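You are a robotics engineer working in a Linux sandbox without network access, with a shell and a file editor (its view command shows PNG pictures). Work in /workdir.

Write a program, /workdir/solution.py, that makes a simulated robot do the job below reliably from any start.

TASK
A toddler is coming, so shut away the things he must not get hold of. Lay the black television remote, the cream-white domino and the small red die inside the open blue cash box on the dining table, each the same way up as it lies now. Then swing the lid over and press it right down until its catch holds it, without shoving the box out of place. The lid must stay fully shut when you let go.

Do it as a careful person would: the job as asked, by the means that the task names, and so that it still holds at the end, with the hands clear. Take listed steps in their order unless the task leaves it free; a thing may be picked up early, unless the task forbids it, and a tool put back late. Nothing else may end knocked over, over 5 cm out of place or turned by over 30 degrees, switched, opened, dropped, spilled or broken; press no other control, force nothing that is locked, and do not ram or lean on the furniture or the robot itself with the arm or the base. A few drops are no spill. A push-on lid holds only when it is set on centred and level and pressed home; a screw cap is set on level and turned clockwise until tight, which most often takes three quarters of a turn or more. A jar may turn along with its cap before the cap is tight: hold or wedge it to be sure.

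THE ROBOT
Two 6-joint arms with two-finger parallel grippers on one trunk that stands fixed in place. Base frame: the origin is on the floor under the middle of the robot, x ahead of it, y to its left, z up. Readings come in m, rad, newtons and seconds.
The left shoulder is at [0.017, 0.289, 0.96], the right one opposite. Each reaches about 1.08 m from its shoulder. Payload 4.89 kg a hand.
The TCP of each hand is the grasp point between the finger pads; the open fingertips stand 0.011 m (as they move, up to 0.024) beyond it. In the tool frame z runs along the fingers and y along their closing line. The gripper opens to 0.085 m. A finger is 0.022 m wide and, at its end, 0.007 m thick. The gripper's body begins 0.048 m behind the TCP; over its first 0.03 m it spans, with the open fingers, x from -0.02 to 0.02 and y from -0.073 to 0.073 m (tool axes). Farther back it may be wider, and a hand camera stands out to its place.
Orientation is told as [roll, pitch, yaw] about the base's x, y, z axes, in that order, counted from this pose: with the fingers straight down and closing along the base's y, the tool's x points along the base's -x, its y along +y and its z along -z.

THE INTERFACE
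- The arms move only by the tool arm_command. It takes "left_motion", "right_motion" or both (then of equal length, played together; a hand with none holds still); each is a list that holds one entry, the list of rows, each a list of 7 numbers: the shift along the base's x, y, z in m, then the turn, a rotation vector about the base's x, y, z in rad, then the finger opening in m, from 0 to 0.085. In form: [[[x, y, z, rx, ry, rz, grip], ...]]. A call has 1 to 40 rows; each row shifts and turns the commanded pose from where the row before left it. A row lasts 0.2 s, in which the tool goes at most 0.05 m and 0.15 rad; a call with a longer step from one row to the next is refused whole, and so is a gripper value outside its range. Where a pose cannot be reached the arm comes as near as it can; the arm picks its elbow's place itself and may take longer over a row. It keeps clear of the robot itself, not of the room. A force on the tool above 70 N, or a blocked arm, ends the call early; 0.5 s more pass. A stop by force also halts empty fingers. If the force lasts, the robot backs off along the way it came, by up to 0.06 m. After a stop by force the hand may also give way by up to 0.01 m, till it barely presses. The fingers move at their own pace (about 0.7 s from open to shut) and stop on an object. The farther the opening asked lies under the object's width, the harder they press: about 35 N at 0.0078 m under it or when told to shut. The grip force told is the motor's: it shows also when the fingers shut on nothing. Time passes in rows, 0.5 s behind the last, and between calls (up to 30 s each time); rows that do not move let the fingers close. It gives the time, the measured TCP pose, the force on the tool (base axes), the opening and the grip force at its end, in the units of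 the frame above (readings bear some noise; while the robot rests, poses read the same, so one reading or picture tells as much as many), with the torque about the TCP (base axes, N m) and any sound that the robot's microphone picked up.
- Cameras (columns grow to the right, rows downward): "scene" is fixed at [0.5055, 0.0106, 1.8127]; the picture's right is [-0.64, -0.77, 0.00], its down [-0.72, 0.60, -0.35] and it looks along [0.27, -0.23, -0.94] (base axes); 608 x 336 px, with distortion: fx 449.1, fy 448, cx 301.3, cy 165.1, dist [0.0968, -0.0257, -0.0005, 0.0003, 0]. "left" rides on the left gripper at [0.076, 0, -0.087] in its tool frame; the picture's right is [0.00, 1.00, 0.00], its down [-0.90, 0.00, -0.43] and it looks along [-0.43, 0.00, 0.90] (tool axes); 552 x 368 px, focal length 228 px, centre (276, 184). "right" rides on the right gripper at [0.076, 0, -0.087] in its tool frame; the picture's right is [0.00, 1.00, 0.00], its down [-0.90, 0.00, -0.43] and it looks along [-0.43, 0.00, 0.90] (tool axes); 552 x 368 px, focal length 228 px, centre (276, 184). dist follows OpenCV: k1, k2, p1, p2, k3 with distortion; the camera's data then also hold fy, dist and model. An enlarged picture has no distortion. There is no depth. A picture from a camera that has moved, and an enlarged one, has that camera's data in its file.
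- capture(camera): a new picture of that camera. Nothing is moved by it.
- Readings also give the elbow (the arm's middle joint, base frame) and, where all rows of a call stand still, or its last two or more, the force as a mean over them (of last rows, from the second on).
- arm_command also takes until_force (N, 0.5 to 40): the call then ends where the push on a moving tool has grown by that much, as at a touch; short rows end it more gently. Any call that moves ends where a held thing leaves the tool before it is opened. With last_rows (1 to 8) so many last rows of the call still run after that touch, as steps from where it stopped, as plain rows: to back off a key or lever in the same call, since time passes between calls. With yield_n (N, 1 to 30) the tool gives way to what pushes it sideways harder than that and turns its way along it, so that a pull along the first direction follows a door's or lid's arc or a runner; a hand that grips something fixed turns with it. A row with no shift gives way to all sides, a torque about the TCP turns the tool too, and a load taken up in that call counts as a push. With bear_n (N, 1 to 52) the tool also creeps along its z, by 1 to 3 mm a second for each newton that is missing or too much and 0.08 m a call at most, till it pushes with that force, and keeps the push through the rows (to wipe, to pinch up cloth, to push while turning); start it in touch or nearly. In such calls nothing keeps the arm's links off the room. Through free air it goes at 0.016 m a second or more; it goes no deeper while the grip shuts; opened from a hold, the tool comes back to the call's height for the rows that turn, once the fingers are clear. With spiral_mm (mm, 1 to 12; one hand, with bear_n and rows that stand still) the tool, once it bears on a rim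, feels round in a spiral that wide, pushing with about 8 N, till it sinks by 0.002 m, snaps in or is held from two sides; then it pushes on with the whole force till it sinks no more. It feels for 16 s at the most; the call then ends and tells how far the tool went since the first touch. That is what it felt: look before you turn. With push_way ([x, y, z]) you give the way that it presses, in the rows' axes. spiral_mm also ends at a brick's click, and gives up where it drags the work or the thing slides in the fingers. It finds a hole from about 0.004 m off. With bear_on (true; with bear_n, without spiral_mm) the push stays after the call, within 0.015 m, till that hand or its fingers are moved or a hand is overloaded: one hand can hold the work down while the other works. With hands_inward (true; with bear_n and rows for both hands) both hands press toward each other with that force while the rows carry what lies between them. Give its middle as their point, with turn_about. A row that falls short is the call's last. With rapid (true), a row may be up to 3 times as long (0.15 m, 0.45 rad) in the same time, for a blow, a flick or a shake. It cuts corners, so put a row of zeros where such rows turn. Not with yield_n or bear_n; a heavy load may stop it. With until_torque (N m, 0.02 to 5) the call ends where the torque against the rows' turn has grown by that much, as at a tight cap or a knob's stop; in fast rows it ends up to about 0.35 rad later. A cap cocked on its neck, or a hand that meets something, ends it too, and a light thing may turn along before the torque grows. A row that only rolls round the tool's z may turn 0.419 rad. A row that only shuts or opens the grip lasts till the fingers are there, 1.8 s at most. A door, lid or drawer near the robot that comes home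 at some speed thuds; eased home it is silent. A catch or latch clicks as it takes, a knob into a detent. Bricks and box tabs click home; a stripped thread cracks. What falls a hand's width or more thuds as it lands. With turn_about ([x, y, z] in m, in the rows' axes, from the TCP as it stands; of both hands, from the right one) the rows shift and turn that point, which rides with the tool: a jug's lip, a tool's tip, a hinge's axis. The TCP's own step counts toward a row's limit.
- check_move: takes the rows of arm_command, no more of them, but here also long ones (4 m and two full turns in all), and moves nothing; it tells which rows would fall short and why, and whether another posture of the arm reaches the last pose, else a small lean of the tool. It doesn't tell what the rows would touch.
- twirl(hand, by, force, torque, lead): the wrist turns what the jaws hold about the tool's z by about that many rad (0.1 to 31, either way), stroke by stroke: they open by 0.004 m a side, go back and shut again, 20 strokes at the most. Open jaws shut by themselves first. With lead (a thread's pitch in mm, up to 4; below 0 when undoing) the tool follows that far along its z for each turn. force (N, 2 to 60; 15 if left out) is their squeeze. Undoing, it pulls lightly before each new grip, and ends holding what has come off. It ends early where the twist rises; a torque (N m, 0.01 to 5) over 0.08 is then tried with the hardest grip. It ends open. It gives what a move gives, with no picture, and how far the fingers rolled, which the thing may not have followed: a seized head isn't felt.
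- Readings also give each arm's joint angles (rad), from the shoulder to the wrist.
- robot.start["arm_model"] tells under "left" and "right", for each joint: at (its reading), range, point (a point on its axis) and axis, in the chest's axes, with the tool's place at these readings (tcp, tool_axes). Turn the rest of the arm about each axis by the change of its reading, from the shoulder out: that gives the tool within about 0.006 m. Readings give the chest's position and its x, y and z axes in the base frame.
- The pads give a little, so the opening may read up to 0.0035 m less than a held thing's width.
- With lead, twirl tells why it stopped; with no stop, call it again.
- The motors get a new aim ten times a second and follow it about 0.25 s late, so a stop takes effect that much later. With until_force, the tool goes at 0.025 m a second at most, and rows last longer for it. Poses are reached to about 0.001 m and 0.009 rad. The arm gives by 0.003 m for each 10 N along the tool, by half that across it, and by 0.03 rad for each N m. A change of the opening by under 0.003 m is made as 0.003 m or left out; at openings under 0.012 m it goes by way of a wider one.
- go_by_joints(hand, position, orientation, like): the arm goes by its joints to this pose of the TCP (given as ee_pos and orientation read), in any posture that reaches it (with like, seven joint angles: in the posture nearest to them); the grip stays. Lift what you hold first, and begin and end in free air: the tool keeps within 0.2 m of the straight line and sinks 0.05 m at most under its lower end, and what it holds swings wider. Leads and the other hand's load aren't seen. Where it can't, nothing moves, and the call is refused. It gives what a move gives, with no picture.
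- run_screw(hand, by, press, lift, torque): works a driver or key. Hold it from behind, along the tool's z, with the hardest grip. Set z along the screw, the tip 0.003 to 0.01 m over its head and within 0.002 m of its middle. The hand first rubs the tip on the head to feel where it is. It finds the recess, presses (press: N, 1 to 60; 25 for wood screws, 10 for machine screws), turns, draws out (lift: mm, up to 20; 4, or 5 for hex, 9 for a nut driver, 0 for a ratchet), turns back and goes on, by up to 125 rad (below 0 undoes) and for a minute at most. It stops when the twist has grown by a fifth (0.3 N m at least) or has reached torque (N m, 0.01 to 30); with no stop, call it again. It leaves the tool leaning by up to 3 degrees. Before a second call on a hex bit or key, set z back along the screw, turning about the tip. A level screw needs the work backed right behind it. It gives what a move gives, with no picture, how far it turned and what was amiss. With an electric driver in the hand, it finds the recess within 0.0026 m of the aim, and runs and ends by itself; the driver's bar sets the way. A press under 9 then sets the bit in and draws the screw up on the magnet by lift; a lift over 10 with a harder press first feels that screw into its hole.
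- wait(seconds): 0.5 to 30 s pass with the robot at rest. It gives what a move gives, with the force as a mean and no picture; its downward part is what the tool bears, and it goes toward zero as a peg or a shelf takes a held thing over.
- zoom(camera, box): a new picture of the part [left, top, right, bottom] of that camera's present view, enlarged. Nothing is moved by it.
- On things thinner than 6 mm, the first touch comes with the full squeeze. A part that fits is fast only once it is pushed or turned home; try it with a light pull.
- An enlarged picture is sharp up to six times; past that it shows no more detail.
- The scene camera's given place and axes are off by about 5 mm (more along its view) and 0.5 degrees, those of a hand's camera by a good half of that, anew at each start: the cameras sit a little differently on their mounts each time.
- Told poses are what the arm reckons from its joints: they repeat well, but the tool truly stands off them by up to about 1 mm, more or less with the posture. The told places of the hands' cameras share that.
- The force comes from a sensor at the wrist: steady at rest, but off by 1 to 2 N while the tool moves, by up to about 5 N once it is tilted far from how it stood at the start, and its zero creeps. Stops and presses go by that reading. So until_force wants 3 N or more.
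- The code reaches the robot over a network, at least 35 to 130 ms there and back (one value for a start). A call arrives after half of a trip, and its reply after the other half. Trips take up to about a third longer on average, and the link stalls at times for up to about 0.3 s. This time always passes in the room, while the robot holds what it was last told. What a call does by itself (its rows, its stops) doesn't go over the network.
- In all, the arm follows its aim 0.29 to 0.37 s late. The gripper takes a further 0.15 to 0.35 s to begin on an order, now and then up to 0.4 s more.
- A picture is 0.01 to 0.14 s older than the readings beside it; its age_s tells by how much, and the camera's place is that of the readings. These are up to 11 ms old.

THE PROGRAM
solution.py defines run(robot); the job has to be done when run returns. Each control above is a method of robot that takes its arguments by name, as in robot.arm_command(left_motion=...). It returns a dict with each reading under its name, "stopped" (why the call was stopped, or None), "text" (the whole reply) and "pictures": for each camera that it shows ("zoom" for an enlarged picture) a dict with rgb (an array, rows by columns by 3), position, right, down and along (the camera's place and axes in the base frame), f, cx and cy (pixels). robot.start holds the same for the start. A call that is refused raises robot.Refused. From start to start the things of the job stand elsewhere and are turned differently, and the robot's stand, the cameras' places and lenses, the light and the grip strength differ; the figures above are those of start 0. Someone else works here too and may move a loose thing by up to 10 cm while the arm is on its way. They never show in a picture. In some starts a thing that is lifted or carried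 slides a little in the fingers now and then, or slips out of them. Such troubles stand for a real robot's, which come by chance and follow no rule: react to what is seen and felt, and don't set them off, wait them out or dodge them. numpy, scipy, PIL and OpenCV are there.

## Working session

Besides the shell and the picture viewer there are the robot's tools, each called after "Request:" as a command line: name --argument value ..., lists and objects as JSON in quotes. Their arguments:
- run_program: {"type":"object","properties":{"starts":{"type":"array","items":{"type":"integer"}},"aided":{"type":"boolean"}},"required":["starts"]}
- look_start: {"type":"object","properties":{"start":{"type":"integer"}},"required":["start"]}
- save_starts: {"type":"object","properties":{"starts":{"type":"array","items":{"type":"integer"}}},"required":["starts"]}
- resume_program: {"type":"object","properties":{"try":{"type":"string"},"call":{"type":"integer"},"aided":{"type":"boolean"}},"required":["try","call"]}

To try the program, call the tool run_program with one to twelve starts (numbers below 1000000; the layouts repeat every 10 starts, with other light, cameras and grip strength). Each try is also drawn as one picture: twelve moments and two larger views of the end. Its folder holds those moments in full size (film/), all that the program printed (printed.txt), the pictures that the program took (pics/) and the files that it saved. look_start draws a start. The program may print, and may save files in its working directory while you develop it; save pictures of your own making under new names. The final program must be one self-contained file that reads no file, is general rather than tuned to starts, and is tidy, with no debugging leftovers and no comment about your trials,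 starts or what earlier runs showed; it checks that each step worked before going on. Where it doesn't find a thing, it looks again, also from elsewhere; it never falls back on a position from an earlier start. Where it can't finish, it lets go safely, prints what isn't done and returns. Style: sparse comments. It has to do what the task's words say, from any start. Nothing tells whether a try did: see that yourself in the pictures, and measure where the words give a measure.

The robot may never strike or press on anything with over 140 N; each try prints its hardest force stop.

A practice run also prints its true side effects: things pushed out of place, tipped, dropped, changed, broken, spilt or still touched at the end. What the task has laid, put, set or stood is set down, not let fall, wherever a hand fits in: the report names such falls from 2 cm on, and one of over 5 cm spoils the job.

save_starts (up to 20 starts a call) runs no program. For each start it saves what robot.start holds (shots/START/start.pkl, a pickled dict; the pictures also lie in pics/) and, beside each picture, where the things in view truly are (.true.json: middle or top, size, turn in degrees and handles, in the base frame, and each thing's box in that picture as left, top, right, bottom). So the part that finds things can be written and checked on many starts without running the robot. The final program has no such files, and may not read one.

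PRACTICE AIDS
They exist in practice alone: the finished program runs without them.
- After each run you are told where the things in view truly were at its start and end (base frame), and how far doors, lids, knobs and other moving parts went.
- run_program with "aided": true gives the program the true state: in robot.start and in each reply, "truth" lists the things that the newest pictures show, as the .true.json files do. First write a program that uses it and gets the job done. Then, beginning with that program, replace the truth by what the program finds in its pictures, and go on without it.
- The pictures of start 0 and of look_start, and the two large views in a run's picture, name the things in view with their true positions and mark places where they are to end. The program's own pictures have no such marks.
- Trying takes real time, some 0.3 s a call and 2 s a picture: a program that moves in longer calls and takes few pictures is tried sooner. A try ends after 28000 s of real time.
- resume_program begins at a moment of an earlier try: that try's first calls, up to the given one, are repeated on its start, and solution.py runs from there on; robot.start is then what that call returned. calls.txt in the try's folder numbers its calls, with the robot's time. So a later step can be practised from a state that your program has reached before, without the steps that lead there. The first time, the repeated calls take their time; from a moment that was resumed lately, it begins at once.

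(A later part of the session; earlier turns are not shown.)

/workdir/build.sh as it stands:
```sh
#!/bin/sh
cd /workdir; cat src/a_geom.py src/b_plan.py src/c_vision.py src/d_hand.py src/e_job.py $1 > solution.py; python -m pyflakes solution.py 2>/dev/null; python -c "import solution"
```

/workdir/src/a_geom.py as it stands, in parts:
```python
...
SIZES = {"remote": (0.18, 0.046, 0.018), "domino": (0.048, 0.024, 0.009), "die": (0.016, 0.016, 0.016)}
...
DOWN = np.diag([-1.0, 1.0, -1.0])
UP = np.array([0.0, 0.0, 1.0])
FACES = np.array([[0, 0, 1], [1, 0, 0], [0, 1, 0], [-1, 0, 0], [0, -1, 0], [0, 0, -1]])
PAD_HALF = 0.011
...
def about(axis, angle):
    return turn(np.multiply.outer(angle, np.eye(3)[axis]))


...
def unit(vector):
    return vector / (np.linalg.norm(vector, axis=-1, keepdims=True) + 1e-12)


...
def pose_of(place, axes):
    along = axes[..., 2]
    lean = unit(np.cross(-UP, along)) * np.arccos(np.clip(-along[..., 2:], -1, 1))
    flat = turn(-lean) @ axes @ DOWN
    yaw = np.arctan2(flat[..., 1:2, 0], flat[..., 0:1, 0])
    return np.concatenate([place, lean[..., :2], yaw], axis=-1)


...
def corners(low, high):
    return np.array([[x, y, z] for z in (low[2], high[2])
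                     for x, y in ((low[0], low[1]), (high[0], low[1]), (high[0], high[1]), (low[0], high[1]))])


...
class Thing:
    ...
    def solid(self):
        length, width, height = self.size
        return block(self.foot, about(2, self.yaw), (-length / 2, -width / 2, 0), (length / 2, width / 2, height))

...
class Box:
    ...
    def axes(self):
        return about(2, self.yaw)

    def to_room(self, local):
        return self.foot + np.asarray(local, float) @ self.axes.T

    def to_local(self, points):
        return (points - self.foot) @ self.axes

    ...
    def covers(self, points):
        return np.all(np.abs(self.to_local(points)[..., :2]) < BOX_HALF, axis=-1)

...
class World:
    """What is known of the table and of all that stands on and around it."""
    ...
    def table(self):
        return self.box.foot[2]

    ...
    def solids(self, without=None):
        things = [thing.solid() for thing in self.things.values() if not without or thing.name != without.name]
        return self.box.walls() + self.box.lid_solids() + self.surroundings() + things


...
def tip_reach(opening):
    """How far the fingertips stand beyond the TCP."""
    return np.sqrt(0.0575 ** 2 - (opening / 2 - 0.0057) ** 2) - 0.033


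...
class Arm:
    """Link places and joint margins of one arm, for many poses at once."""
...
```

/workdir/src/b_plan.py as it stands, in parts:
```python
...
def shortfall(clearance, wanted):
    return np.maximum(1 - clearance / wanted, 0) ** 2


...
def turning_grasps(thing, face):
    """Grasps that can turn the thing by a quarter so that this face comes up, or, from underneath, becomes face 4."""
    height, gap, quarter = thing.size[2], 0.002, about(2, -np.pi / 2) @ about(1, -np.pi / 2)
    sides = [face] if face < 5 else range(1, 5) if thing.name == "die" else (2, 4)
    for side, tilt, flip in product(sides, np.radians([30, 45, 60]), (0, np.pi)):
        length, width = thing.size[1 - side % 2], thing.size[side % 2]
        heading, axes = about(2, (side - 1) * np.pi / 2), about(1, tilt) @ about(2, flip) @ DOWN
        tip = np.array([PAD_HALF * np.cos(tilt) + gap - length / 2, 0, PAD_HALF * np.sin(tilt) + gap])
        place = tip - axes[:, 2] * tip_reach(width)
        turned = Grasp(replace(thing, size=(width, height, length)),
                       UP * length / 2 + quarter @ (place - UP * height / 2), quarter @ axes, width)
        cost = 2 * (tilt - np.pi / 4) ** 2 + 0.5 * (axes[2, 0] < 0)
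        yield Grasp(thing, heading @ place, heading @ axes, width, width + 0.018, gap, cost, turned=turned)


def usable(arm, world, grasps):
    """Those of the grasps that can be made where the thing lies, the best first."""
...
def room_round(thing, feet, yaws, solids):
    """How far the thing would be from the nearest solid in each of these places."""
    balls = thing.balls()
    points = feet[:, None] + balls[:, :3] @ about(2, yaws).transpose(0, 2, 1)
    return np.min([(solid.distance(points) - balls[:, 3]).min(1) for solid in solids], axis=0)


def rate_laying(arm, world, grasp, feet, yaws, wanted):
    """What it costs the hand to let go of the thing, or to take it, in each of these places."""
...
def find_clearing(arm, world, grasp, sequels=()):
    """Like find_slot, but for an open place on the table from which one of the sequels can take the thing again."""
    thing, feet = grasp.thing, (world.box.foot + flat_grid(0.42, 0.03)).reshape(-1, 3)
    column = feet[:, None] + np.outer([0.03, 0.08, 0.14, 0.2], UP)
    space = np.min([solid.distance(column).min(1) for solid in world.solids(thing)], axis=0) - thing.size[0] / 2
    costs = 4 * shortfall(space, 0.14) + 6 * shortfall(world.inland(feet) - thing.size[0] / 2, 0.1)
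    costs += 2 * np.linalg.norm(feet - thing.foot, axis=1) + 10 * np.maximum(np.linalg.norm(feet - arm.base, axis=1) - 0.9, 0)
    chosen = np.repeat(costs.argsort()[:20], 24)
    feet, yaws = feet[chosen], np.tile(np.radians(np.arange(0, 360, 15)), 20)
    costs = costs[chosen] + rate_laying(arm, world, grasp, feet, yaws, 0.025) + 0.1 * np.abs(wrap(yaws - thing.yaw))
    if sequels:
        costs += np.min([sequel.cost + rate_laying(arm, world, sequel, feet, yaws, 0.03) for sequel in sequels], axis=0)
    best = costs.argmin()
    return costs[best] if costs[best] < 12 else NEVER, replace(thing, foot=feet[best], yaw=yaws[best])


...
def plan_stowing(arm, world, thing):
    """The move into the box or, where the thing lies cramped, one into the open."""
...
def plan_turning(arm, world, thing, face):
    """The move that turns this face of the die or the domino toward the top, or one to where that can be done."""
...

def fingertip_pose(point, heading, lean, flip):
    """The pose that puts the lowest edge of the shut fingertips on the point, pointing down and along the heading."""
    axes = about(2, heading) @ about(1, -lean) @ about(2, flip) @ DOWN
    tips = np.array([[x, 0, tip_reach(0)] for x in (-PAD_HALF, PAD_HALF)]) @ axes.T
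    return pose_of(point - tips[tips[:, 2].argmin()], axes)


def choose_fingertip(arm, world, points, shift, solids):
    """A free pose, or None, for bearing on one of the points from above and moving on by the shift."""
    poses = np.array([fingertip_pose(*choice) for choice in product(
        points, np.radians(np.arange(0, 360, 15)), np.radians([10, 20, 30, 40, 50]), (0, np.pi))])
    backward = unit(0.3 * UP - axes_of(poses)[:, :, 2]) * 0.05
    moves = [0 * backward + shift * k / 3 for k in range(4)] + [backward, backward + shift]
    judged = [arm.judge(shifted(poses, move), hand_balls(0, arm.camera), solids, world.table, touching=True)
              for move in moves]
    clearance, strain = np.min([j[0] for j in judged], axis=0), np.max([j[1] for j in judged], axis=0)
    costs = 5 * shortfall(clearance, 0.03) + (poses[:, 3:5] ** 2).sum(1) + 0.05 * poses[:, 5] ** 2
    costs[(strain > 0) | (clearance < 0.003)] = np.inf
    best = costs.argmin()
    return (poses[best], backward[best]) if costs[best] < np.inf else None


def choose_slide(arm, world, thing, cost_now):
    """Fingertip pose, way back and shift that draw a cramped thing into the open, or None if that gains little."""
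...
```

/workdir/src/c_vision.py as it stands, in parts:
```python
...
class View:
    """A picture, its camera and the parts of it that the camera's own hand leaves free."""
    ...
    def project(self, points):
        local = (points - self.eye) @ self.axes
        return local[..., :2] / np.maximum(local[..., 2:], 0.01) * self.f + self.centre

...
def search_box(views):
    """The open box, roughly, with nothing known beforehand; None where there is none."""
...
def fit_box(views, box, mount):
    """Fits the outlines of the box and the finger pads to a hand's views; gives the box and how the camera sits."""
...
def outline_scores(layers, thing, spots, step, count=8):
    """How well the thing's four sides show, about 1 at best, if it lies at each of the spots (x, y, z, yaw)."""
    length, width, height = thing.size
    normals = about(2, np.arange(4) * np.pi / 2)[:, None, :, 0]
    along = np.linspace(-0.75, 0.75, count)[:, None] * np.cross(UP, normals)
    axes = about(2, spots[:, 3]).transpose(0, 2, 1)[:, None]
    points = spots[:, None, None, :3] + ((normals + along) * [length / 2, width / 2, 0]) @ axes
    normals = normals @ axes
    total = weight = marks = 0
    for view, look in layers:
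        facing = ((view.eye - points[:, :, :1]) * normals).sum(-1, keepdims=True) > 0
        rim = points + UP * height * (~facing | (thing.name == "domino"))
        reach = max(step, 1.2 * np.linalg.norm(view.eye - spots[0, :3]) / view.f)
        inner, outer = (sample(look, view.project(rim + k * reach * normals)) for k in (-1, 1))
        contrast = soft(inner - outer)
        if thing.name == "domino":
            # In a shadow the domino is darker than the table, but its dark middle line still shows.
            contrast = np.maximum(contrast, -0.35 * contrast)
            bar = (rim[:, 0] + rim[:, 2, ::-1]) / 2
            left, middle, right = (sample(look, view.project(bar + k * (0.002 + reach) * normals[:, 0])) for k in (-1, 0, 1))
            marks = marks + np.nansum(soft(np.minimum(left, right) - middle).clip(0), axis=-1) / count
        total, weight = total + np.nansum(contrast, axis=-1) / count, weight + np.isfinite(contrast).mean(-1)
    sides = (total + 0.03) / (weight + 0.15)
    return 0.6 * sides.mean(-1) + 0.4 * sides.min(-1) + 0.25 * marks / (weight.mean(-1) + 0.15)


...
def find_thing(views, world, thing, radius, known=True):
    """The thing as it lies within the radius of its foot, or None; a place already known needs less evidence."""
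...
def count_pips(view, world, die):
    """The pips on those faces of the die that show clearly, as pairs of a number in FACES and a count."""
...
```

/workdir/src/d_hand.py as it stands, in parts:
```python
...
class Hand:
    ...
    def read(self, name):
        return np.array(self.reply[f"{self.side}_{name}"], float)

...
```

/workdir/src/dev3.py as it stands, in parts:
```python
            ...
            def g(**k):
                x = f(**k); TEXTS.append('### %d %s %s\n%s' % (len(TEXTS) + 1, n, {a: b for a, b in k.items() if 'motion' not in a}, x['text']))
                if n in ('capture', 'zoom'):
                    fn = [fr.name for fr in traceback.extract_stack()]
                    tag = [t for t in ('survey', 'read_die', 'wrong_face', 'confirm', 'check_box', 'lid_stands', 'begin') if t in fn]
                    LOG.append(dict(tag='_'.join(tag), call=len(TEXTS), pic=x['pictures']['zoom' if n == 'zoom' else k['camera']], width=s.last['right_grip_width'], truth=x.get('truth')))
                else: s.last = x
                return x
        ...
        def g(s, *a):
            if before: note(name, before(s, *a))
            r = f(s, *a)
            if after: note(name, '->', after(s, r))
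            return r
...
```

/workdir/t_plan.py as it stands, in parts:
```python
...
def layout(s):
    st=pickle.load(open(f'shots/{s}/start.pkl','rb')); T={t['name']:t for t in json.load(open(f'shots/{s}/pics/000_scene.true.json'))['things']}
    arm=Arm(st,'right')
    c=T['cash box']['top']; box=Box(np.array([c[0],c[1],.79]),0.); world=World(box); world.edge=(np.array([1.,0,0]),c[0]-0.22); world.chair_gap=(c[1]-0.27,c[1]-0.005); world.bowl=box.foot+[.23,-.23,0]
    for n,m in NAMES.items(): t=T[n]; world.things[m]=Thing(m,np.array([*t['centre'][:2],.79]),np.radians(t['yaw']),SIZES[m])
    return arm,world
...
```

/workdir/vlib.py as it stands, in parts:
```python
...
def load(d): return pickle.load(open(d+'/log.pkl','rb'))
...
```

```bash
cd /workdir && cat t_mc.py | head -50; ls shots | head -30
```

```text
from t_plan import *
rng=np.random.default_rng(int(sys.argv[1])); import collections; C=collections.Counter()
for s in range(int(sys.argv[1]),10,2):
    arm,world=layout(s)
    for n in SIZES:
        th0=world.things[n]
        for k in range(5):
            while True:
                a=rng.uniform(0,6.28); th=replace(th0,foot=th0.foot+(k>0)*rng.uniform(0.04,0.1)*np.array([np.cos(a),np.sin(a),0]),yaw=th0.yaw+(k>0)*rng.normal()*0.3)
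                if k==0 or room_round(th,th.foot[None],np.array([th.yaw]),world.solids(th))[0]>0.005 and world.inland(th.foot)>0.02 and not world.box.covers(th.foot): break
            world.things[n]=th; mv=plan_stowing(arm,world,th)
            kind='none' if mv.grasp is None else 'direct' if world.box.covers(mv.goal.foot) else 'aside'
            C[n,kind]+=1
            if kind=='none' or mv.grasp.cost>3.5 or mv.cost>5:
                sl=choose_slide(arm,world,th,min(mv.cost,50))
                c=mv.grasp and arm.judge(mv.grasp.holding(th.foot,th.yaw+mv.grasp.skew)[None],hand_balls(mv.grasp.opening,arm.camera),world.solids(th),.79,True)[0][0].round(3)
                print(s,n,k,world.box.to_local(th.foot)[:2].round(3),round(np.degrees(wrap(th.yaw,th.period))),kind,mv.grasp and round(mv.grasp.cost,1),round(mv.cost,1),'c',c,'slide',sl and sl[2].round(2),flush=True)
        world.things[n]=th0
        world.things[n]=replace(th0,foot=world.box.to_room({'remote':[-0.011,-0.005,0.004],'domino':[-0.052,0.044,0.004],'die':[-0.06,-0.055,0.004]}[n]),yaw=0.)
print(sorted(C.items()))
0
1
10
11
12
13
14
15
16
17
18
19
2
3
4
5
6
7
8
9
```

```bash
cd /workdir && cat t_plan.py | head -40; cat > t_6.py <<'E'
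from t_plan import *
arm,world=layout(1)
world.things['remote']=replace(world.things['remote'],foot=np.array([.8666,-.0354,.794]),yaw=0.)
world.things['domino']=replace(world.things['domino'],foot=np.array([.823,.0164,.794]),yaw=0.14)
for y in (29,15,0,345,335,325,310):
    th=replace(world.things['die'],foot=np.array([.788,-.3305,.79]),yaw=np.radians(y)); world.things['die']=th
    tg=list(turning_grasps(th,1))
    us=usable(arm,world,tg)
    print(y,[(round(g.cost,1),round(find_clearing(arm,world,g.turned)[0],1)) for g in us],[round(g.cost+rate_laying(arm,world,g,th.foot[None],np.array([th.yaw]),0.03)[0],1) for g in tg])
E
python t_6.py
```

```text
import os; os.environ['OPENBLAS_NUM_THREADS']='1'
import sys,pickle,json,time,numpy as np
exec(compile(open('src/a_geom.py').read(),'src/a_geom.py','exec')); exec(compile(open('src/b_plan.py').read(),'src/b_plan.py','exec'))
NAMES={'television remote':'remote','domino':'domino','dice':'die'}
np.set_printoptions(suppress=True,linewidth=200)
def layout(s):
    st=pickle.load(open(f'shots/{s}/start.pkl','rb')); T={t['name']:t for t in json.load(open(f'shots/{s}/pics/000_scene.true.json'))['things']}
    arm=Arm(st,'right')
    c=T['cash box']['top']; box=Box(np.array([c[0],c[1],.79]),0.); world=World(box); world.edge=(np.array([1.,0,0]),c[0]-0.22); world.chair_gap=(c[1]-0.27,c[1]-0.005); world.bowl=box.foot+[.23,-.23,0]
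    for n,m in NAMES.items(): t=T[n]; world.things[m]=Thing(m,np.array([*t['centre'][:2],.79]),np.radians(t['yaw']),SIZES[m])
    return arm,world
def show(arm,world,mv,t1,label):
    g=mv.grasp; th=g.thing; box=world.box; held=g.turned or g
    pose=g.holding(th.foot,th.yaw+g.skew); goal=held.holding(mv.goal.foot,mv.goal.yaw); inb=box.covers(mv.goal.foot)
    c1=arm.judge(pose[None],hand_balls(g.opening,arm.camera),world.solids(th),world.support(th.foot),True)[0][0]; c2=arm.judge(goal[None],held.balls(arm,g.width+.008),world.solids(th),.79+.004*inb,True)[0][0]
    t=time.time()
    try:
        st=find_path(arm,world,shifted(pose,g.way*min(th.carry/g.way[2],APPROACH) if not box.covers(th.foot) else g.way*APPROACH),shifted(goal,UP*(OVER_RIM if inb else th.carry)),held,g.width)
        ls=np.concatenate([line(a,b) for a,b in zip(st,st[1:])]); cl,sr=arm.judge(held.tool(ls),held.balls(arm,g.width),world.solids(th),world.table); d=np.linalg.norm(np.diff(ls[:,:3],axis=0),axis=1)
        p='n%d c%.3f s%.3f zmax%.3f zmean%.3f high%.2f len%.2f in%.3f lean%.0f'%(len(st),cl.min(),sr.max(),ls[:,2].max()-.79,(ls[1:,2]-.79)@d/d.sum(),d[ls[1:,2]>.84].sum(),d.sum(),world.inland(ls[:,:3]).min(),np.degrees(np.abs(ls[:,3:5]).max()))
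    except Trouble as e: p='NO PATH'
    print(label,box.to_local(th.foot)[:2].round(2),'w%d o%d cost %.1f %.1f'%(g.width*1e3,g.opening*1e3,g.cost,mv.cost),np.degrees(pose[3:]).round(),'c%.3f'%c1,'box' if inb else 'TURN' if g.turned else 'ASIDE',box.to_local(mv.goal.foot)[:2].round(3),np.degrees(goal[3:]).round(),'c%.3f'%c2,'|',p,'t %.1f %.1f'%(t1,time.time()-t),flush=True)
if __name__=='__main__':
  for s in range(int(sys.argv[1]),10,2):
    arm,world=layout(s)
    for n in SIZES:
      for k in range(3):
        t=time.time(); mv=plan_stowing(arm,world,world.things[n])
        if mv.grasp is None: print(s,n,'NONE'); break
        show(arm,world,mv,time.time()-t,f'{s} {n}'); world.things[n]=mv.goal
        if world.box.covers(mv.goal.foot): break
29 [(np.float64(0.1), 1000.0), (np.float64(0.9), np.float64(1.1))] [np.float64(0.2), np.float64(1.0), np.float64(1000.0), np.float64(1000.8), np.float64(1000.1), np.float64(1000.9)]
15 [(np.float64(0.2), 1000.0)] [np.float64(0.1), np.float64(1001.0), np.float64(1000.0), np.float64(1000.8), np.float64(1000.1), np.float64(1001.0)]
0 [(np.float64(0.2), 1000.0)] [np.float64(0.1), np.float64(1001.0), np.float64(1000.0), np.float64(1000.9), np.float64(1000.1), np.float64(1001.0)]
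345 [(np.float64(0.1), 1000.0)] [np.float64(0.1), np.float64(1001.0), np.float64(1000.0), np.float64(1000.8), np.float64(1000.1), np.float64(1001.0)]
335 [(np.float64(0.1), 1000.0)] [np.float64(0.1), np.float64(1000.9), np.float64(1000.0), np.float64(1000.8), np.float64(1000.1), np.float64(1000.9)]
325 [(np.float64(0.2), 1000.0), (np.float64(0.9), np.float64(1.0))] [np.float64(0.2), np.float64(0.9), np.float64(1000.0), np.float64(1000.8), np.float64(1000.2), np.float64(1000.9)]
310 [(np.float64(0.0), np.float64(0.8)), (np.float64(0.2), 1000.0), (np.float64(0.8), np.float64(0.2)), (np.float64(0.8), np.float64(0.9))] [np.float64(0.2), np.float64(0.8), np.float64(0.1), np.float64(1.6), np.float64(1000.2), np.float64(1000.8)]
```

```bash
cd /workdir && cat > t_7.py <<'E'
import os; os.environ['OPENBLAS_NUM_THREADS']='1'
import sys,pickle,numpy as np
for f in 'a_geom b_plan c_vision'.split(): exec(compile(open(f'src/{f}.py').read(),f,'exec'))
np.set_printoptions(suppress=True,precision=4,linewidth=200)
L=pickle.load(open('runs/018_start71/log.pkl','rb'))
st=pickle.load(open('shots/1/start.pkl','rb')); arm=Arm(st,'right')
sv=[l for l in L if l['tag']=='survey' and 120<l['call']<140]
views=[View(l['pic'],arm,l['width']) for l in sv]
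box,mount=fit_box(views,search_box(views[:3]),np.zeros(6)); tint=np.median([v.tint for v in views],axis=0)
world=World(box); world.edge=(np.array([1.,0,0]),0.66); world.bowl=np.array([1.104,-.265,.7895])
import cv2
tiles=[]
for a,b,y in ((161,180,15),(194,210,0),(224,233,345),(247,263,0),(277,286,345),(507,520,345)):
    die=Thing('die',np.array([.7898,-.3305,.7895]),np.radians(y),SIZES['die']); vs=[]
    print('laid',y)
    for l in L:
        if a<l['call']<b and 'read_die' in l['tag']:
            v=View(l['pic'],arm,l['width'],mount,tint); vs.append(v)
            s=find_thing([v],world,die,0.02); m=find_thing(vs,world,die,0.02)
            f=lambda s: s and '%s %4.0f'%(((s.foot-die.foot)*1000)[:2].round(1),np.degrees(s.yaw-die.yaw))
            print('  ',(v.eye-die.foot).round(2),f(s),'| all',f(m),s and count_pips(v,world,s))
            if a in (161,194):
                c=v.project(die.foot+UP*0.008).astype(int); im=l['pic']['rgb'].copy()
                if s:
                    P=v.project(s.solid().middle+corners(-s.solid().half,s.solid().half)@s.solid().axes.T)
                    for p in P: cv2.circle(im,tuple(int(x) for x in p),1,(0,255,0),-1)
                r=70; im=np.pad(im,((r,r),(r,r),(0,0)))[c[1]:c[1]+2*r,c[0]:c[0]+2*r]; tiles.append(cv2.resize(im,(240,240)))
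while len(tiles)%6: tiles.append(tiles[0]*0)
cv2.imwrite('v/a.png',np.vstack([np.hstack(tiles[i:i+6]) for i in range(0,len(tiles),6)])[...,::-1])
E
python t_7.py
```

```text
laid 15
   [-0.08 -0.01  0.27] [2.8 1.4]    1 | all [2.8 1.4]    1 [(0, 3)]
   [-0.16  0.1   0.18] [1.9 2.7]   17 | all [2.4 1.7]   -3 [(0, 3)]
   [-0.1  -0.16  0.19] [2.2 0.7]  -26 | all [2.4 1.7]   -9 [(0, 3)]
   [-0.18 -0.05  0.18] [1.8 0.6]  -18 | all [2.3 1.4]  -12 [(3, 6)]
   [-0.09  0.15  0.23] [1.9 2.3]   14 | all [2.2 1.7]   15 [(0, 3), (2, 2)]
   [ 0.16 -0.1   0.19] [4.5 0.9]   18 | all [2.6 1.6]   -9 [(0, 3)]
   [ 0.05 -0.18  0.19] [3.6 0.1]  -19 | all [2.7 1.6]   -4 [(4, 5)]
   [0.14 0.01 0.19] [4.6 1.6]  -10 | all [3.  1.6]   -5 [(0, 3), (1, 1)]
laid 0
   [-0.08 -0.01  0.27] [ 3.1 -0.6]    0 | all [ 3.1 -0.6]    0 [(0, 3)]
   [-0.14 -0.13  0.19] [ 2.7 -1.2]  -22 | all [ 2.8 -0.8]    3 [(0, 3)]
   [-0.13  0.1   0.19] [2.6 1.4]  -15 | all [ 2.7 -0.2]   15 []
   [-0.19  0.    0.18] [ 1.6 -0.3]    2 | all [2.6 0. ]  -12 [(3, 6)]
   [-0.   -0.19  0.18] [ 3.6 -2.2]   -2 | all [ 2.7 -0.4]   10 [(4, 5)]
   [ 0.13 -0.14  0.19] [ 4.9 -1.4]   20 | all [ 3.  -0.6]    2 [(0, 3)]
   [0.14 0.06 0.19] [4.8 0.3]  -17 | all [ 3.1 -0.3]    2 [(0, 3), (1, 1)]
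laid 345
   [-0.08 -0.01  0.27] [-3.2  1.2]    0 | all [-3.2  1.2]    0 [(0, 3)]
   [-0.17 -0.09  0.19] [-4.7  0.4]   22 | all [-3.5  0.9]   -0 [(0, 3)]
   [-0.09  0.13  0.18] [-3.5  2.3]    5 | all [-3.9  1.1]   16 [(3, 6)]
   [-0.18  0.05  0.18] [-4.6  1.8]    8 | all [-4.   1.4]   -2 [(3, 6)]
laid 0
   [-0.08 -0.01  0.27] [0.2 0.4]    1 | all [0.2 0.4]    1 [(0, 3)]
   [-0.14 -0.13  0.19] [-0.4 -0.7]  -17 | all [0.1 0.1]   -1 [(0, 3)]
   [-0.13  0.1   0.19] [-0.   1.9]  -15 | all [-0.1  0.1]    7 []
   [-0.19  0.    0.18] [-0.8  0.2]   -3 | all [-0.2  0.1]    8 [(0, 3), (3, 6)]
   [-0.   -0.19  0.19] [ 0.9 -1.8]    0 | all [-0.1  0. ]    9 [(4, 5)]
   [ 0.13 -0.14  0.18] [ 2.  -0.8]   19 | all [ 0.1 -0.3]    4 [(0, 3)]
   [0.14 0.06 0.19] [2.1 1.1]  -18 | all [ 0.3 -0.1]    2 [(0, 3), (1, 1)]
laid 345
   [-0.08 -0.01  0.27] [-0.7 -0.4]   -0 | all [-0.7 -0.4]   -0 [(0, 3)]
   [-0.17 -0.09  0.19] [-1.3 -1. ]  -19 | all [-1.1 -0.7]    8 [(0, 3)]
   [-0.09  0.13  0.19] [-0.7  1.1]    1 | all [-1.1 -0.3]    1 [(3, 6)]
   [-0.18  0.05  0.18] [-2.6  0.4]   -2 | all [-1.2 -0. ]   -3 [(3, 6)]
laid 345
   [-0.08 -0.01  0.27] [ 0.1 -0. ]   -0 | all [ 0.1 -0. ]   -0 [(0, 3)]
   [-0.17 -0.09  0.19] [-1.3 -0.8]   21 | all [-0.6 -0.4]   10 [(0, 3)]
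   [-0.09  0.13  0.18] [-0.3  1.4]    1 | all [-0.6  0.2]    1 [(3, 6)]
   [-0.18  0.05  0.19] [-1.5  0.6]   -1 | all [-0.8  0.2]   16 [(0, 3), (3, 6)]
   [-0.05 -0.18  0.18] [ 0.1 -1.6]   19 | all [-0.5 -0.1]    7 [(0, 3), (4, 5)]
   [ 0.09 -0.17  0.18] [ 1.6 -2. ]   22 | all [-0.  -0.5]    2 []
```

View /workdir/v/a.png

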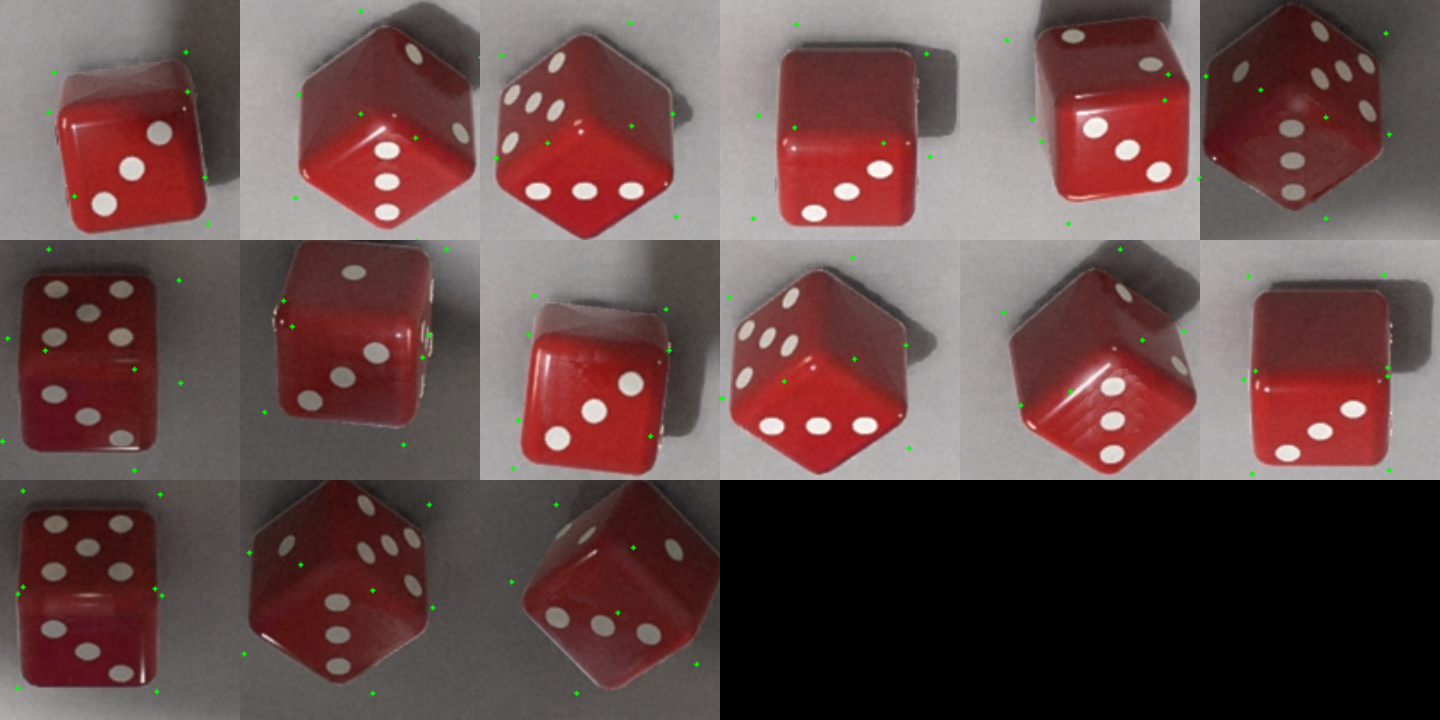

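```bash
cd /workdir && python - <<'E'
p='src/c_vision.py'; s=open(p).read()
s=s.replace('''    normals = normals @ axes
    total = weight = marks = 0
''','''    normals = normals @ axes
    rounding = 0.0012 * (thing.name == "die")
    total = weight = marks = 0
''')
s=s.replace('''        rim = points + UP * height * (~facing | (thing.name == "domino"))
''','''        rim = points + UP * np.where(facing & (thing.name != "domino"), rounding, height - rounding)
''')
open(p,'w').write(s)
E
python t_7.py
```

```text
laid 15
   [-0.08 -0.01  0.27] [2.9 1.8]   -4 | all [2.9 1.8]   -4 [(0, 3)]
   [-0.16  0.1   0.18] [2.  2.5]   -1 | all [2.3 2.1]   -3 [(0, 3), (3, 6)]
   [-0.1  -0.16  0.19] [2.8 0.6]   -0 | all [2.5 1.5]   -4 [(0, 3), (3, 6)]
   [-0.18 -0.05  0.18] [2.1 1.2]    0 | all [2.6 1.5]   -1 [(3, 6)]
   [-0.09  0.15  0.23] [3.2 3.1]   -1 | all [2.5 1.7]   -1 [(2, 2)]
   [ 0.16 -0.1   0.19] [4.2 1. ]    0 | all [2.8 1.4]   -1 [(0, 3), (1, 1), (4, 5)]
   [ 0.05 -0.18  0.19] [3.7 0.2]   -0 | all [3.  1.4]   -6 [(4, 5)]
   [0.14 0.01 0.19] [4.3 2.1]   -1 | all [3.2 1.5]   -8 [(0, 3), (1, 1)]
laid 0
   [-0.08 -0.01  0.27] [ 3.3 -0.8]    0 | all [ 3.3 -0.8]    0 [(0, 3)]
   [-0.14 -0.13  0.19] [ 2.6 -1.3]   -1 | all [ 3.  -1.1]    1 [(0, 3), (3, 6)]
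   [-0.13  0.1   0.19] [2.8 1.1]   -4 | all [ 2.9 -0.2]    6 [(3, 6)]
   [-0.19  0.    0.18] [ 2.3 -0. ]   -1 | all [ 2.7 -0.2]    0 [(3, 6)]
   [-0.   -0.19  0.18] [ 3.8 -1.2]   -1 | all [ 2.8 -0.9]    0 [(4, 5)]
   [ 0.13 -0.14  0.19] [ 4.7 -1.3]   -1 | all [ 3.2 -1. ]   -0 [(0, 3), (1, 1), (4, 5)]
   [0.14 0.06 0.19] [ 4.7 -0.1]   -0 | all [ 3.2 -0.7]    2 [(0, 3), (1, 1)]
laid 345
   [-0.08 -0.01  0.27] [-3.2  1.2]   -1 | all [-3.2  1.2]   -1 [(0, 3)]
   [-0.17 -0.09  0.19] [-4.4  0.1]   -0 | all [-3.9  1. ]    5 [(0, 3), (3, 6)]
   [-0.09  0.13  0.18] [-3.3  2.4]   -2 | all [-3.7  1.3]    7 [(3, 6)]
   [-0.18  0.05  0.18] [-4.2  1.5]   -0 | all [-3.8  1.3]    6 [(3, 6)]
laid 0
   [-0.08 -0.01  0.27] [ 0.5 -0.3]    0 | all [ 0.5 -0.3]    0 [(0, 3)]
   [-0.14 -0.13  0.19] [-0.4 -0.8]   -1 | all [ 0.  -0.6]    0 [(0, 3), (3, 6)]
   [-0.13  0.1   0.19] [0.1 1.6]   -3 | all [0.  0.4]    6 [(3, 6)]
   [-0.19  0.    0.18] [-0.3 -0. ]    2 | all [-0.2  0.4]    1 [(0, 3), (3, 6)]
   [-0.   -0.19  0.19] [ 0.8 -1. ]   -1 | all [ 0.2 -0.5]    2 [(4, 5)]
   [ 0.13 -0.14  0.18] [ 2.1 -0.6]    0 | all [ 0.3 -0.5]    2 [(0, 3), (1, 1), (4, 5)]
   [0.14 0.06 0.19] [2.  0.6]   -0 | all [ 0.3 -0.2]    2 [(0, 3), (1, 1)]
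laid 345
   [-0.08 -0.01  0.27] [-0.7 -0.3]   -0 | all [-0.7 -0.3]   -0 [(0, 3)]
   [-0.17 -0.09  0.19] [-1.5 -1. ]   -1 | all [-1.1 -0.4]    1 [(0, 3), (3, 6)]
   [-0.09  0.13  0.19] [-0.3  1.1]   -3 | all [-1.1  0. ]   -2 [(3, 6)]
   [-0.18  0.05  0.18] [-1.6 -0. ]    2 | all [-1.2  0.1]   -1 [(3, 6)]
laid 345
   [-0.08 -0.01  0.27] [0.1 0. ]   -0 | all [0.1 0. ]   -0 [(0, 3)]
   [-0.17 -0.09  0.19] [-1.1 -1.1]   -1 | all [-0.5 -0.2]    6 [(0, 3), (3, 6)]
   [-0.09  0.13  0.18] [0.1 1.3]   -5 | all [-0.2  0.1]    7 [(3, 6)]
   [-0.18  0.05  0.19] [-0.6 -0.1]    2 | all [-0.5  0.3]    2 [(0, 3), (3, 6)]
   [-0.05 -0.18  0.18] [ 0.3 -1.3]   -1 | all [-0.3 -0.2]    5 [(0, 3), (4, 5)]
   [ 0.09 -0.17  0.18] [ 1.6 -1.7]    1 | all [-0.1 -0.8]   -3 [(1, 1), (4, 5)]
```

```bash
cd /workdir && python - <<'E'
p='src/b_plan.py'; s=open(p).read()
old='''    for side, tilt, flip in product(sides, np.radians([30, 45, 60]), (0, np.pi)):
'''
new='''    # Neither before nor after the turn may the hand lean so far that its camera meets the table.
    for side, (tilt, flip) in product(sides, np.radians([(45, 0), (60, 0), (30, 180), (45, 180)])):
'''
assert old in s; s=s.replace(old,new)
old='''    if sequels:
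        costs += np.min([sequel.cost + rate_laying(arm, world, sequel, feet, yaws, 0.03) for sequel in sequels], axis=0)
'''
new='''    for slack in (-0.15, 0.15) if sequels else ():
        costs += np.min([sequel.cost + rate_laying(arm, world, sequel, feet, yaws + slack, 0.03) for sequel in sequels], axis=0) / 2
'''
assert old in s; s=s.replace(old,new)
open(p,'w').write(s)
E
cat > t_8.py <<'E'
from t_plan import *
import collections; C=collections.Counter(); rng=np.random.default_rng(int(sys.argv[1]))
for s in range(int(sys.argv[1]),10,2):
    arm,world=layout(s)
    world.things['remote']=replace(world.things['remote'],foot=world.box.to_room([-0.011,-0.005,0.004]),yaw=0.)
    th0=dict(world.things)
    for k in range(8):
        n='domino' if k<2 else 'die'
        world.things=dict(th0)
        if n=='die': world.things['domino']=replace(th0['domino'],foot=world.box.to_room([-0.052,0.044,0.004]),yaw=0.)
        while True:
            th=replace(th0[n],foot=world.box.to_room([rng.uniform(-.2,.08),rng.uniform(-.45,0.05),0]),yaw=rng.uniform(0,6.28))
            if room_round(th,th.foot[None],np.array([th.yaw]),world.solids(th))[0]>0.008 and not world.box.covers(th.foot): break
        face=5 if n=='domino' else int(rng.integers(1,6)); log=[]; f0=face; p0=world.box.to_local(th.foot)[:2].round(2); t=time.time()
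        for step in range(7):
            world.things[n]=th
            mv=plan_turning(arm,world,th,face)
            if not mv.grasp or mv.grasp.cost>6:
                sl=choose_slide(arm,world,th,min(mv.cost,12))
                if sl: log.append('slide'); th=replace(th,foot=th.foot+sl[2]); continue
            if not mv.grasp: log.append('NONE'); break
            log.append(('turn' if mv.grasp.turned else 'move')+'%.1f/%.1f'%(mv.grasp.cost,mv.cost))
            th=replace(mv.goal,foot=mv.goal.foot+rng.normal(size=3)*[.002,.002,0],yaw=mv.goal.yaw+rng.normal()*.05)
            if mv.grasp.turned:
                face=4 if face==5 else 0
                if not face: break
        C[n,len(log),face==0]+=1
        print(s,n,p0,f0,log,'%.0fs'%(time.time()-t),flush=True)
print(sorted(C.items()))
E
(python t_8.py 0 > /tmp/o0 &  python t_8.py 1 > /tmp/o1; wait); cat /tmp/o0 /tmp/o1
```

```text
0 domino [-0.02 -0.32] 5 ['move0.0/0.8', 'turn0.1/2.3', 'turn0.7/1.2'] 2s
0 domino [-0.12 -0.24] 5 ['turn0.1/2.6', 'turn0.7/1.2'] 0s
0 die [-0.02 -0.11] 5 ['NONE'] 6s
0 die [ 0.   -0.19] 1 ['move0.4/1.2', 'turn0.0/0.8'] 1s
0 die [-0.03 -0.41] 3 ['turn0.7/1.7'] 0s
0 die [-0.16 -0.22] 4 ['move0.1/0.6', 'turn0.5/0.6'] 1s
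0 die [-0.14  0.02] 4 ['slide', 'move0.3/1.5', 'turn0.5/0.5'] 4s
0 die [ 0.01 -0.2 ] 1 ['move0.4/1.3', 'turn0.5/0.7'] 1s
2 domino [ 0.07 -0.44] 5 ['turn2.4/3.0', 'turn0.7/0.8'] 0s
2 domino [-0.05 -0.23] 5 ['turn0.7/2.6', 'turn0.1/0.9'] 0s
2 die [ 0.06 -0.42] 4 ['turn0.7/1.7'] 0s
2 die [-0.13 -0.33] 1 ['turn0.0/0.8'] 0s
2 die [ 0.03 -0.17] 3 ['slide', 'turn0.5/0.6'] 2s
2 die [-0.05 -0.15] 3 ['move3.5/4.6', 'turn0.8/1.7'] 0s
2 die [-0.1  -0.41] 3 ['turn0.0/0.7'] 0s
2 die [-0.18 -0.26] 2 ['move0.0/0.5', 'turn0.5/0.7'] 1s
4 domino [-0.16 -0.11] 5 ['turn0.7/2.8', 'turn0.1/1.0'] 0s
4 domino [-0.18  0.04] 5 ['move2.0/2.9', 'turn0.6/1.2', 'turn0.0/0.9'] 1s
4 die [-0.09 -0.42] 2 ['move0.0/0.3', 'turn0.0/0.6'] 1s
4 die [-0.18 -0.02] 1 ['move0.7/1.8', 'turn0.5/0.7'] 1s
4 die [-0.17 -0.16] 4 ['move0.1/0.6', 'turn0.5/0.5'] 1s
4 die [ 0.03 -0.26] 5 ['turn0.6/2.2', 'turn0.1/0.6'] 0s
4 die [ 0.02 -0.29] 4 ['turn0.6/1.7'] 0s
4 die [-0.09 -0.45] 2 ['move0.0/0.4', 'turn0.0/0.6'] 1s
6 domino [ 0.07 -0.2 ] 5 ['slide', 'turn0.7/2.6', 'turn1.2/1.3'] 2s
6 domino [-0.09 -0.41] 5 ['turn0.7/1.2', 'turn0.6/0.8'] 1s
6 die [-0.04 -0.43] 4 ['turn0.7/1.7'] 0s
6 die [-0.04 -0.39] 3 ['turn0.8/1.8'] 0s
6 die [-0.01 -0.29] 5 ['turn0.2/1.6', 'turn0.5/1.0'] 0s
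6 die [ 0.02 -0.17] 4 ['move0.6/1.2', 'turn0.5/0.6'] 1s
6 die [-0.04 -0.25] 4 ['turn0.5/0.8'] 0s
6 die [-0.07 -0.32] 5 ['turn0.6/2.4', 'turn0.2/0.7'] 0s
8 domino [ 0.01 -0.13] 5 ['slide', 'move0.1/0.6', 'turn0.6/1.1', 'turn0.0/0.8'] 3s
8 domino [ 0.03 -0.36] 5 ['turn0.6/2.4', 'turn0.1/0.9'] 0s
8 die [ 0.08 -0.32] 3 ['move0.1/0.7', 'turn0.2/0.8'] 1s
8 die [ 0.05 -0.13] 1 ['slide', 'move0.0/0.8', 'turn0.2/0.7'] 3s
8 die [-0.17 -0.14] 2 ['move0.2/0.8', 'turn0.5/0.6'] 1s
8 die [-0.01 -0.35] 4 ['turn0.5/0.7'] 0s
8 die [-0.07 -0.32] 3 ['turn0.7/1.7'] 0s
8 die [-0.15 -0.01] 4 ['move5.1/6.2', 'turn0.0/0.7'] 0s
[(('die', 1, False), 1), (('die', 1, True), 10), (('die', 2, True), 17), (('die', 3, True), 2), (('domino', 2, True), 6), (('domino', 3, True), 3), (('domino', 4, True), 1)]
1 domino [ 0.07 -0.29] 5 ['turn0.2/1.5', 'turn0.0/0.8'] 0s
1 domino [-0.12 -0.22] 5 ['turn0.0/1.4', 'turn0.6/0.7'] 0s
1 die [ 0.   -0.18] 4 ['move0.5/1.1', 'turn0.5/0.5'] 1s
1 die [-0.07 -0.42] 1 ['turn0.7/1.5'] 0s
1 die [-0.06 -0.19] 1 ['turn0.5/1.0'] 0s
1 die [ 0.02 -0.35] 1 ['move0.0/0.5', 'turn0.1/0.6'] 1s
1 die [ 0.03 -0.31] 4 ['move0.0/0.5', 'turn0.1/0.7'] 1s
1 die [ 0.05 -0.12] 4 ['NONE'] 5s
3 domino [ 0.02 -0.34] 5 ['turn0.6/2.4', 'turn0.1/0.9'] 0s
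3 domino [-0.2  -0.32] 5 ['move0.1/0.5', 'turn0.6/0.8', 'turn0.0/0.8'] 1s
3 die [ 0.08 -0.33] 2 ['turn0.6/1.8'] 0s
3 die [-0.09 -0.24] 1 ['turn0.7/1.6'] 0s
3 die [-0.1  -0.23] 1 ['move0.0/0.7', 'turn0.0/0.7'] 1s
3 die [ 0.01 -0.15] 1 ['move0.9/2.6', 'turn0.0/0.7'] 0s
3 die [-0.16  0.03] 4 ['move3.4/4.4', 'turn0.5/0.5'] 0s
3 die [-0.01 -0.19] 2 ['turn1.0/2.2'] 0s
5 domino [ 0.01 -0.27] 5 ['move0.0/0.9', 'turn0.6/2.0', 'turn0.6/1.2'] 1s
5 domino [ 0.04 -0.15] 5 ['slide', 'turn0.6/3.4', 'turn0.1/1.3'] 2s
5 die [-0.14 -0.17] 4 ['move0.9/1.5', 'turn0.5/0.5'] 1s
5 die [ 0.07 -0.18] 4 ['move1.6/2.7', 'turn0.5/0.6'] 1s
5 die [-0.16 -0.19] 4 ['turn0.4/0.7'] 0s
5 die [-0.15 -0.18] 4 ['move0.2/0.9', 'turn0.5/0.5'] 1s
5 die [-0.1 -0.4] 1 ['turn0.7/1.5'] 0s
5 die [-0.02 -0.15] 2 ['move0.9/2.3', 'turn0.7/1.3'] 0s
7 domino [-0.19 -0.04] 5 ['move0.0/0.9', 'turn0.6/1.1', 'turn0.6/0.8'] 1s
7 domino [-0.17 -0.22] 5 ['turn0.6/1.4', 'turn0.7/0.8'] 1s
7 die [-0.15 -0.44] 2 ['turn0.8/1.9'] 0s
7 die [-0.18 -0.37] 5 ['turn0.0/0.9', 'turn0.0/0.5'] 1s
7 die [-0.09 -0.17] 3 ['move0.4/1.0', 'turn0.0/0.6'] 1s
7 die [ 0.08 -0.45] 2 ['turn0.7/1.7'] 0s
7 die [-0.18 -0.31] 2 ['turn0.5/0.8'] 0s
7 die [-0.16 -0.05] 5 ['turn1.0/3.3', 'turn0.7/1.5'] 0s
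9 domino [ 0.06 -0.19] 5 ['move1.9/2.8', 'turn0.6/1.5', 'turn0.0/1.2'] 1s
9 domino [-0.16 -0.23] 5 ['turn0.7/2.8', 'turn0.1/1.3'] 0s
9 die [ 0.07 -0.1 ] 5 ['NONE'] 4s
9 die [-0.14 -0.21] 2 ['move0.1/0.6', 'turn0.5/0.6'] 1s
9 die [-0.12 -0.31] 4 ['turn0.7/0.8'] 0s
9 die [-0.11 -0.18] 5 ['turn0.7/2.7', 'turn0.7/1.5'] 0s
9 die [-0.01 -0.23] 3 ['move0.1/0.5', 'turn0.5/0.5'] 1s
9 die [-0.17 -0.25] 4 ['turn0.4/0.6'] 0s
[(('die', 1, False), 2), (('die', 1, True), 12), (('die', 2, True), 16), (('domino', 2, True), 5), (('domino', 3, True), 5)]
```

```bash
cd /workdir && cat > t_9.py <<'E'
from t_plan import *
import collections; C=collections.Counter(); rng=np.random.default_rng(5)
s=int(sys.argv[1])
for s in ((1,6) if s==0 else (7,)):
  arm,world=layout(s)
  world.things={'remote':replace(world.things['remote'],foot=world.box.to_room([-0.011,-0.005,0.004]),yaw=0.)}
  for n in ('die','domino'):
    print('layout',s,n)
    for y in (-0.105,-0.12,-0.14):
        row=[]
        for x in (-0.1,-0.05,0,0.05,0.1):
            while True:
                th=Thing(n,world.box.to_room([x,y,0]),rng.uniform(0,3.14),SIZES[n])
                if room_round(th,th.foot[None],np.array([th.yaw]),world.solids(th))[0]>0.004: break
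            world.things[n]=th; mv=plan_stowing(arm,world,th); r='%.1f'%mv.grasp.cost if mv.grasp else 'NONE'
            if not mv.grasp or mv.grasp.cost>6:
                sl=choose_slide(arm,world,th,min(mv.cost,12))
                if sl: r='s%d'%np.degrees(np.linalg.norm(sl[0][3:5]))
            row.append('%5s'%r); del world.things[n]
        print(y,*row,flush=True)
E
(python t_9.py 0 > /tmp/o0 &  python t_9.py 1 > /tmp/o1; wait); cat /tmp/o0 /tmp/o1
```

```text
layout 1 die
-0.105  NONE  NONE  NONE  NONE  NONE
-0.12   3.0   s49   s49  NONE  NONE
-0.14   1.5   2.7   1.6   4.2  NONE
layout 1 domino
-0.105   9.3  NONE  NONE  NONE  NONE
-0.12   2.8   s49   s49   7.6  NONE
-0.14   1.3   1.6   1.6   s49  NONE
layout 6 die
-0.105  NONE  NONE  NONE  NONE  NONE
-0.12   3.1   s49   s49  NONE  NONE
-0.14   1.9   1.4   2.6   3.8  NONE
layout 6 domino
-0.105   8.9  NONE  NONE  NONE  NONE
-0.12   2.5   s49   s49  NONE  NONE
-0.14   2.5   1.3   s49   3.7  NONE
layout 7 die
-0.105  10.8  NONE  NONE  NONE  NONE
-0.12   3.0   s49   s49  NONE  NONE
-0.14   1.5   2.7   1.6   4.2  NONE
layout 7 domino
-0.105   9.1  NONE  NONE  NONE  NONE
-0.12   2.4   s49   s49   9.6  NONE
-0.14   1.3   1.6   1.6   s49  NONE
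```

```bash
cd /workdir && cp src/b_plan.py /tmp/b_before.py && python - <<'E'
p='src/b_plan.py'; s=open(p).read()
old=s[s.index("def fingertip_pose"):s.index("    backward = unit(0.3 * UP")]
new='''def fingertip_pose(point, heading, lean, roll):
    """The pose that puts the lowest edge of the shut fingertips on the point, pointing down and along the heading."""
    axes = about(2, heading) @ about(1, -lean) @ about(2, roll) @ DOWN
    tips = np.array([[x * PAD_HALF, y * 0.007, tip_reach(0)] for x, y in FACES[1:5, :2]]) @ axes.T
    return pose_of(point - tips[tips[:, 2].argmin()], axes)


def choose_fingertip(arm, world, points, shift, solids):
    """A free pose, or None, for bearing on one of the points from above and moving on by the shift."""
    poses = np.array([fingertip_pose(*choice) for choice in product(
        points, np.radians(np.arange(0, 360, 15)), np.radians(np.arange(10, 76, 8)), np.radians([0, 90, 180, 270]))])
'''
s=s.replace(old,new)
open(p,'w').write(s)
E
(python t_9.py 0 > /tmp/o0 &  python t_9.py 1 > /tmp/o1; wait); cat /tmp/o0 /tmp/o1
```

```text
layout 1 die
-0.105  NONE  NONE  NONE  NONE  NONE
-0.12   3.0   s57   s57   s57  NONE
-0.14   1.5   2.7   1.6   4.2  NONE
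layout 1 domino
-0.105   s57  NONE  NONE  NONE  NONE
-0.12   2.8   s65   s57   s57  NONE
-0.14   1.3   1.6   1.6   s49  NONE
layout 6 die
-0.105  NONE  NONE  NONE  NONE  NONE
-0.12   3.1   s57   s57   s57  NONE
-0.14   1.9   1.4   2.6   3.8  NONE
layout 6 domino
-0.105   s65  NONE  NONE  NONE  NONE
-0.12   2.5   s49   s57   s57  NONE
-0.14   2.5   1.3   s57   3.7  NONE
layout 7 die
-0.105  10.8  NONE  NONE  NONE  NONE
-0.12   3.0   s57   s57   s57  NONE
-0.14   1.5   2.7   1.6   4.2  NONE
layout 7 domino
-0.105   s65  NONE  NONE  NONE  NONE
-0.12   2.4   s65   s57   s57  NONE
-0.14   1.3   1.6   1.6   s49  NONE
```

```bash
cd /workdir && cp /tmp/b_before.py src/b_plan.py && python - <<'E'
p='src/b_plan.py'; s=open(p).read()
s=s.replace("np.radians([10, 20, 30, 40, 50]), (0, np.pi))])","np.radians([10, 20, 30, 40, 50, 58]), (0, np.pi))])")
s=s.replace("costs = 5 * shortfall(clearance, 0.03) + (poses[:, 3:5] ** 2).sum(1) + 0.05 * poses[:, 5] ** 2","lean = np.linalg.norm(poses[:, 3:5], axis=1)\n    costs = 5 * shortfall(clearance, 0.03) + lean ** 2 + 2 * (lean > 0.9) + 0.05 * poses[:, 5] ** 2")
open(p,'w').write(s)
E
(python t_9.py 0 > /tmp/o0 &  python t_9.py 1 > /tmp/o1; wait); cat /tmp/o0 /tmp/o1
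```

```text
layout 1 die
-0.105  NONE  NONE  NONE  NONE  NONE
-0.12   3.0   s49   s49   s57  NONE
-0.14   1.5   2.7   1.6   4.2  NONE
layout 1 domino
-0.105   9.3  NONE  NONE  NONE  NONE
-0.12   2.8   s49   s49   s57  NONE
-0.14   1.3   1.6   1.6   s49  NONE
layout 6 die
-0.105  NONE  NONE  NONE  NONE  NONE
-0.12   3.1   s49   s49   s57  NONE
-0.14   1.9   1.4   2.6   3.8  NONE
layout 6 domino
-0.105   8.9  NONE  NONE  NONE  NONE
-0.12   2.5   s49   s49   s57  NONE
-0.14   2.5   1.3   s49   3.7  NONE
layout 7 die
-0.105  10.8  NONE  NONE  NONE  NONE
-0.12   3.0   s49   s49   s57  NONE
-0.14   1.5   2.7   1.6   4.2  NONE
layout 7 domino
-0.105   9.1  NONE  NONE  NONE  NONE
-0.12   2.4   s49   s49   s57  NONE
-0.14   1.3   1.6   1.6   s49  NONE
```

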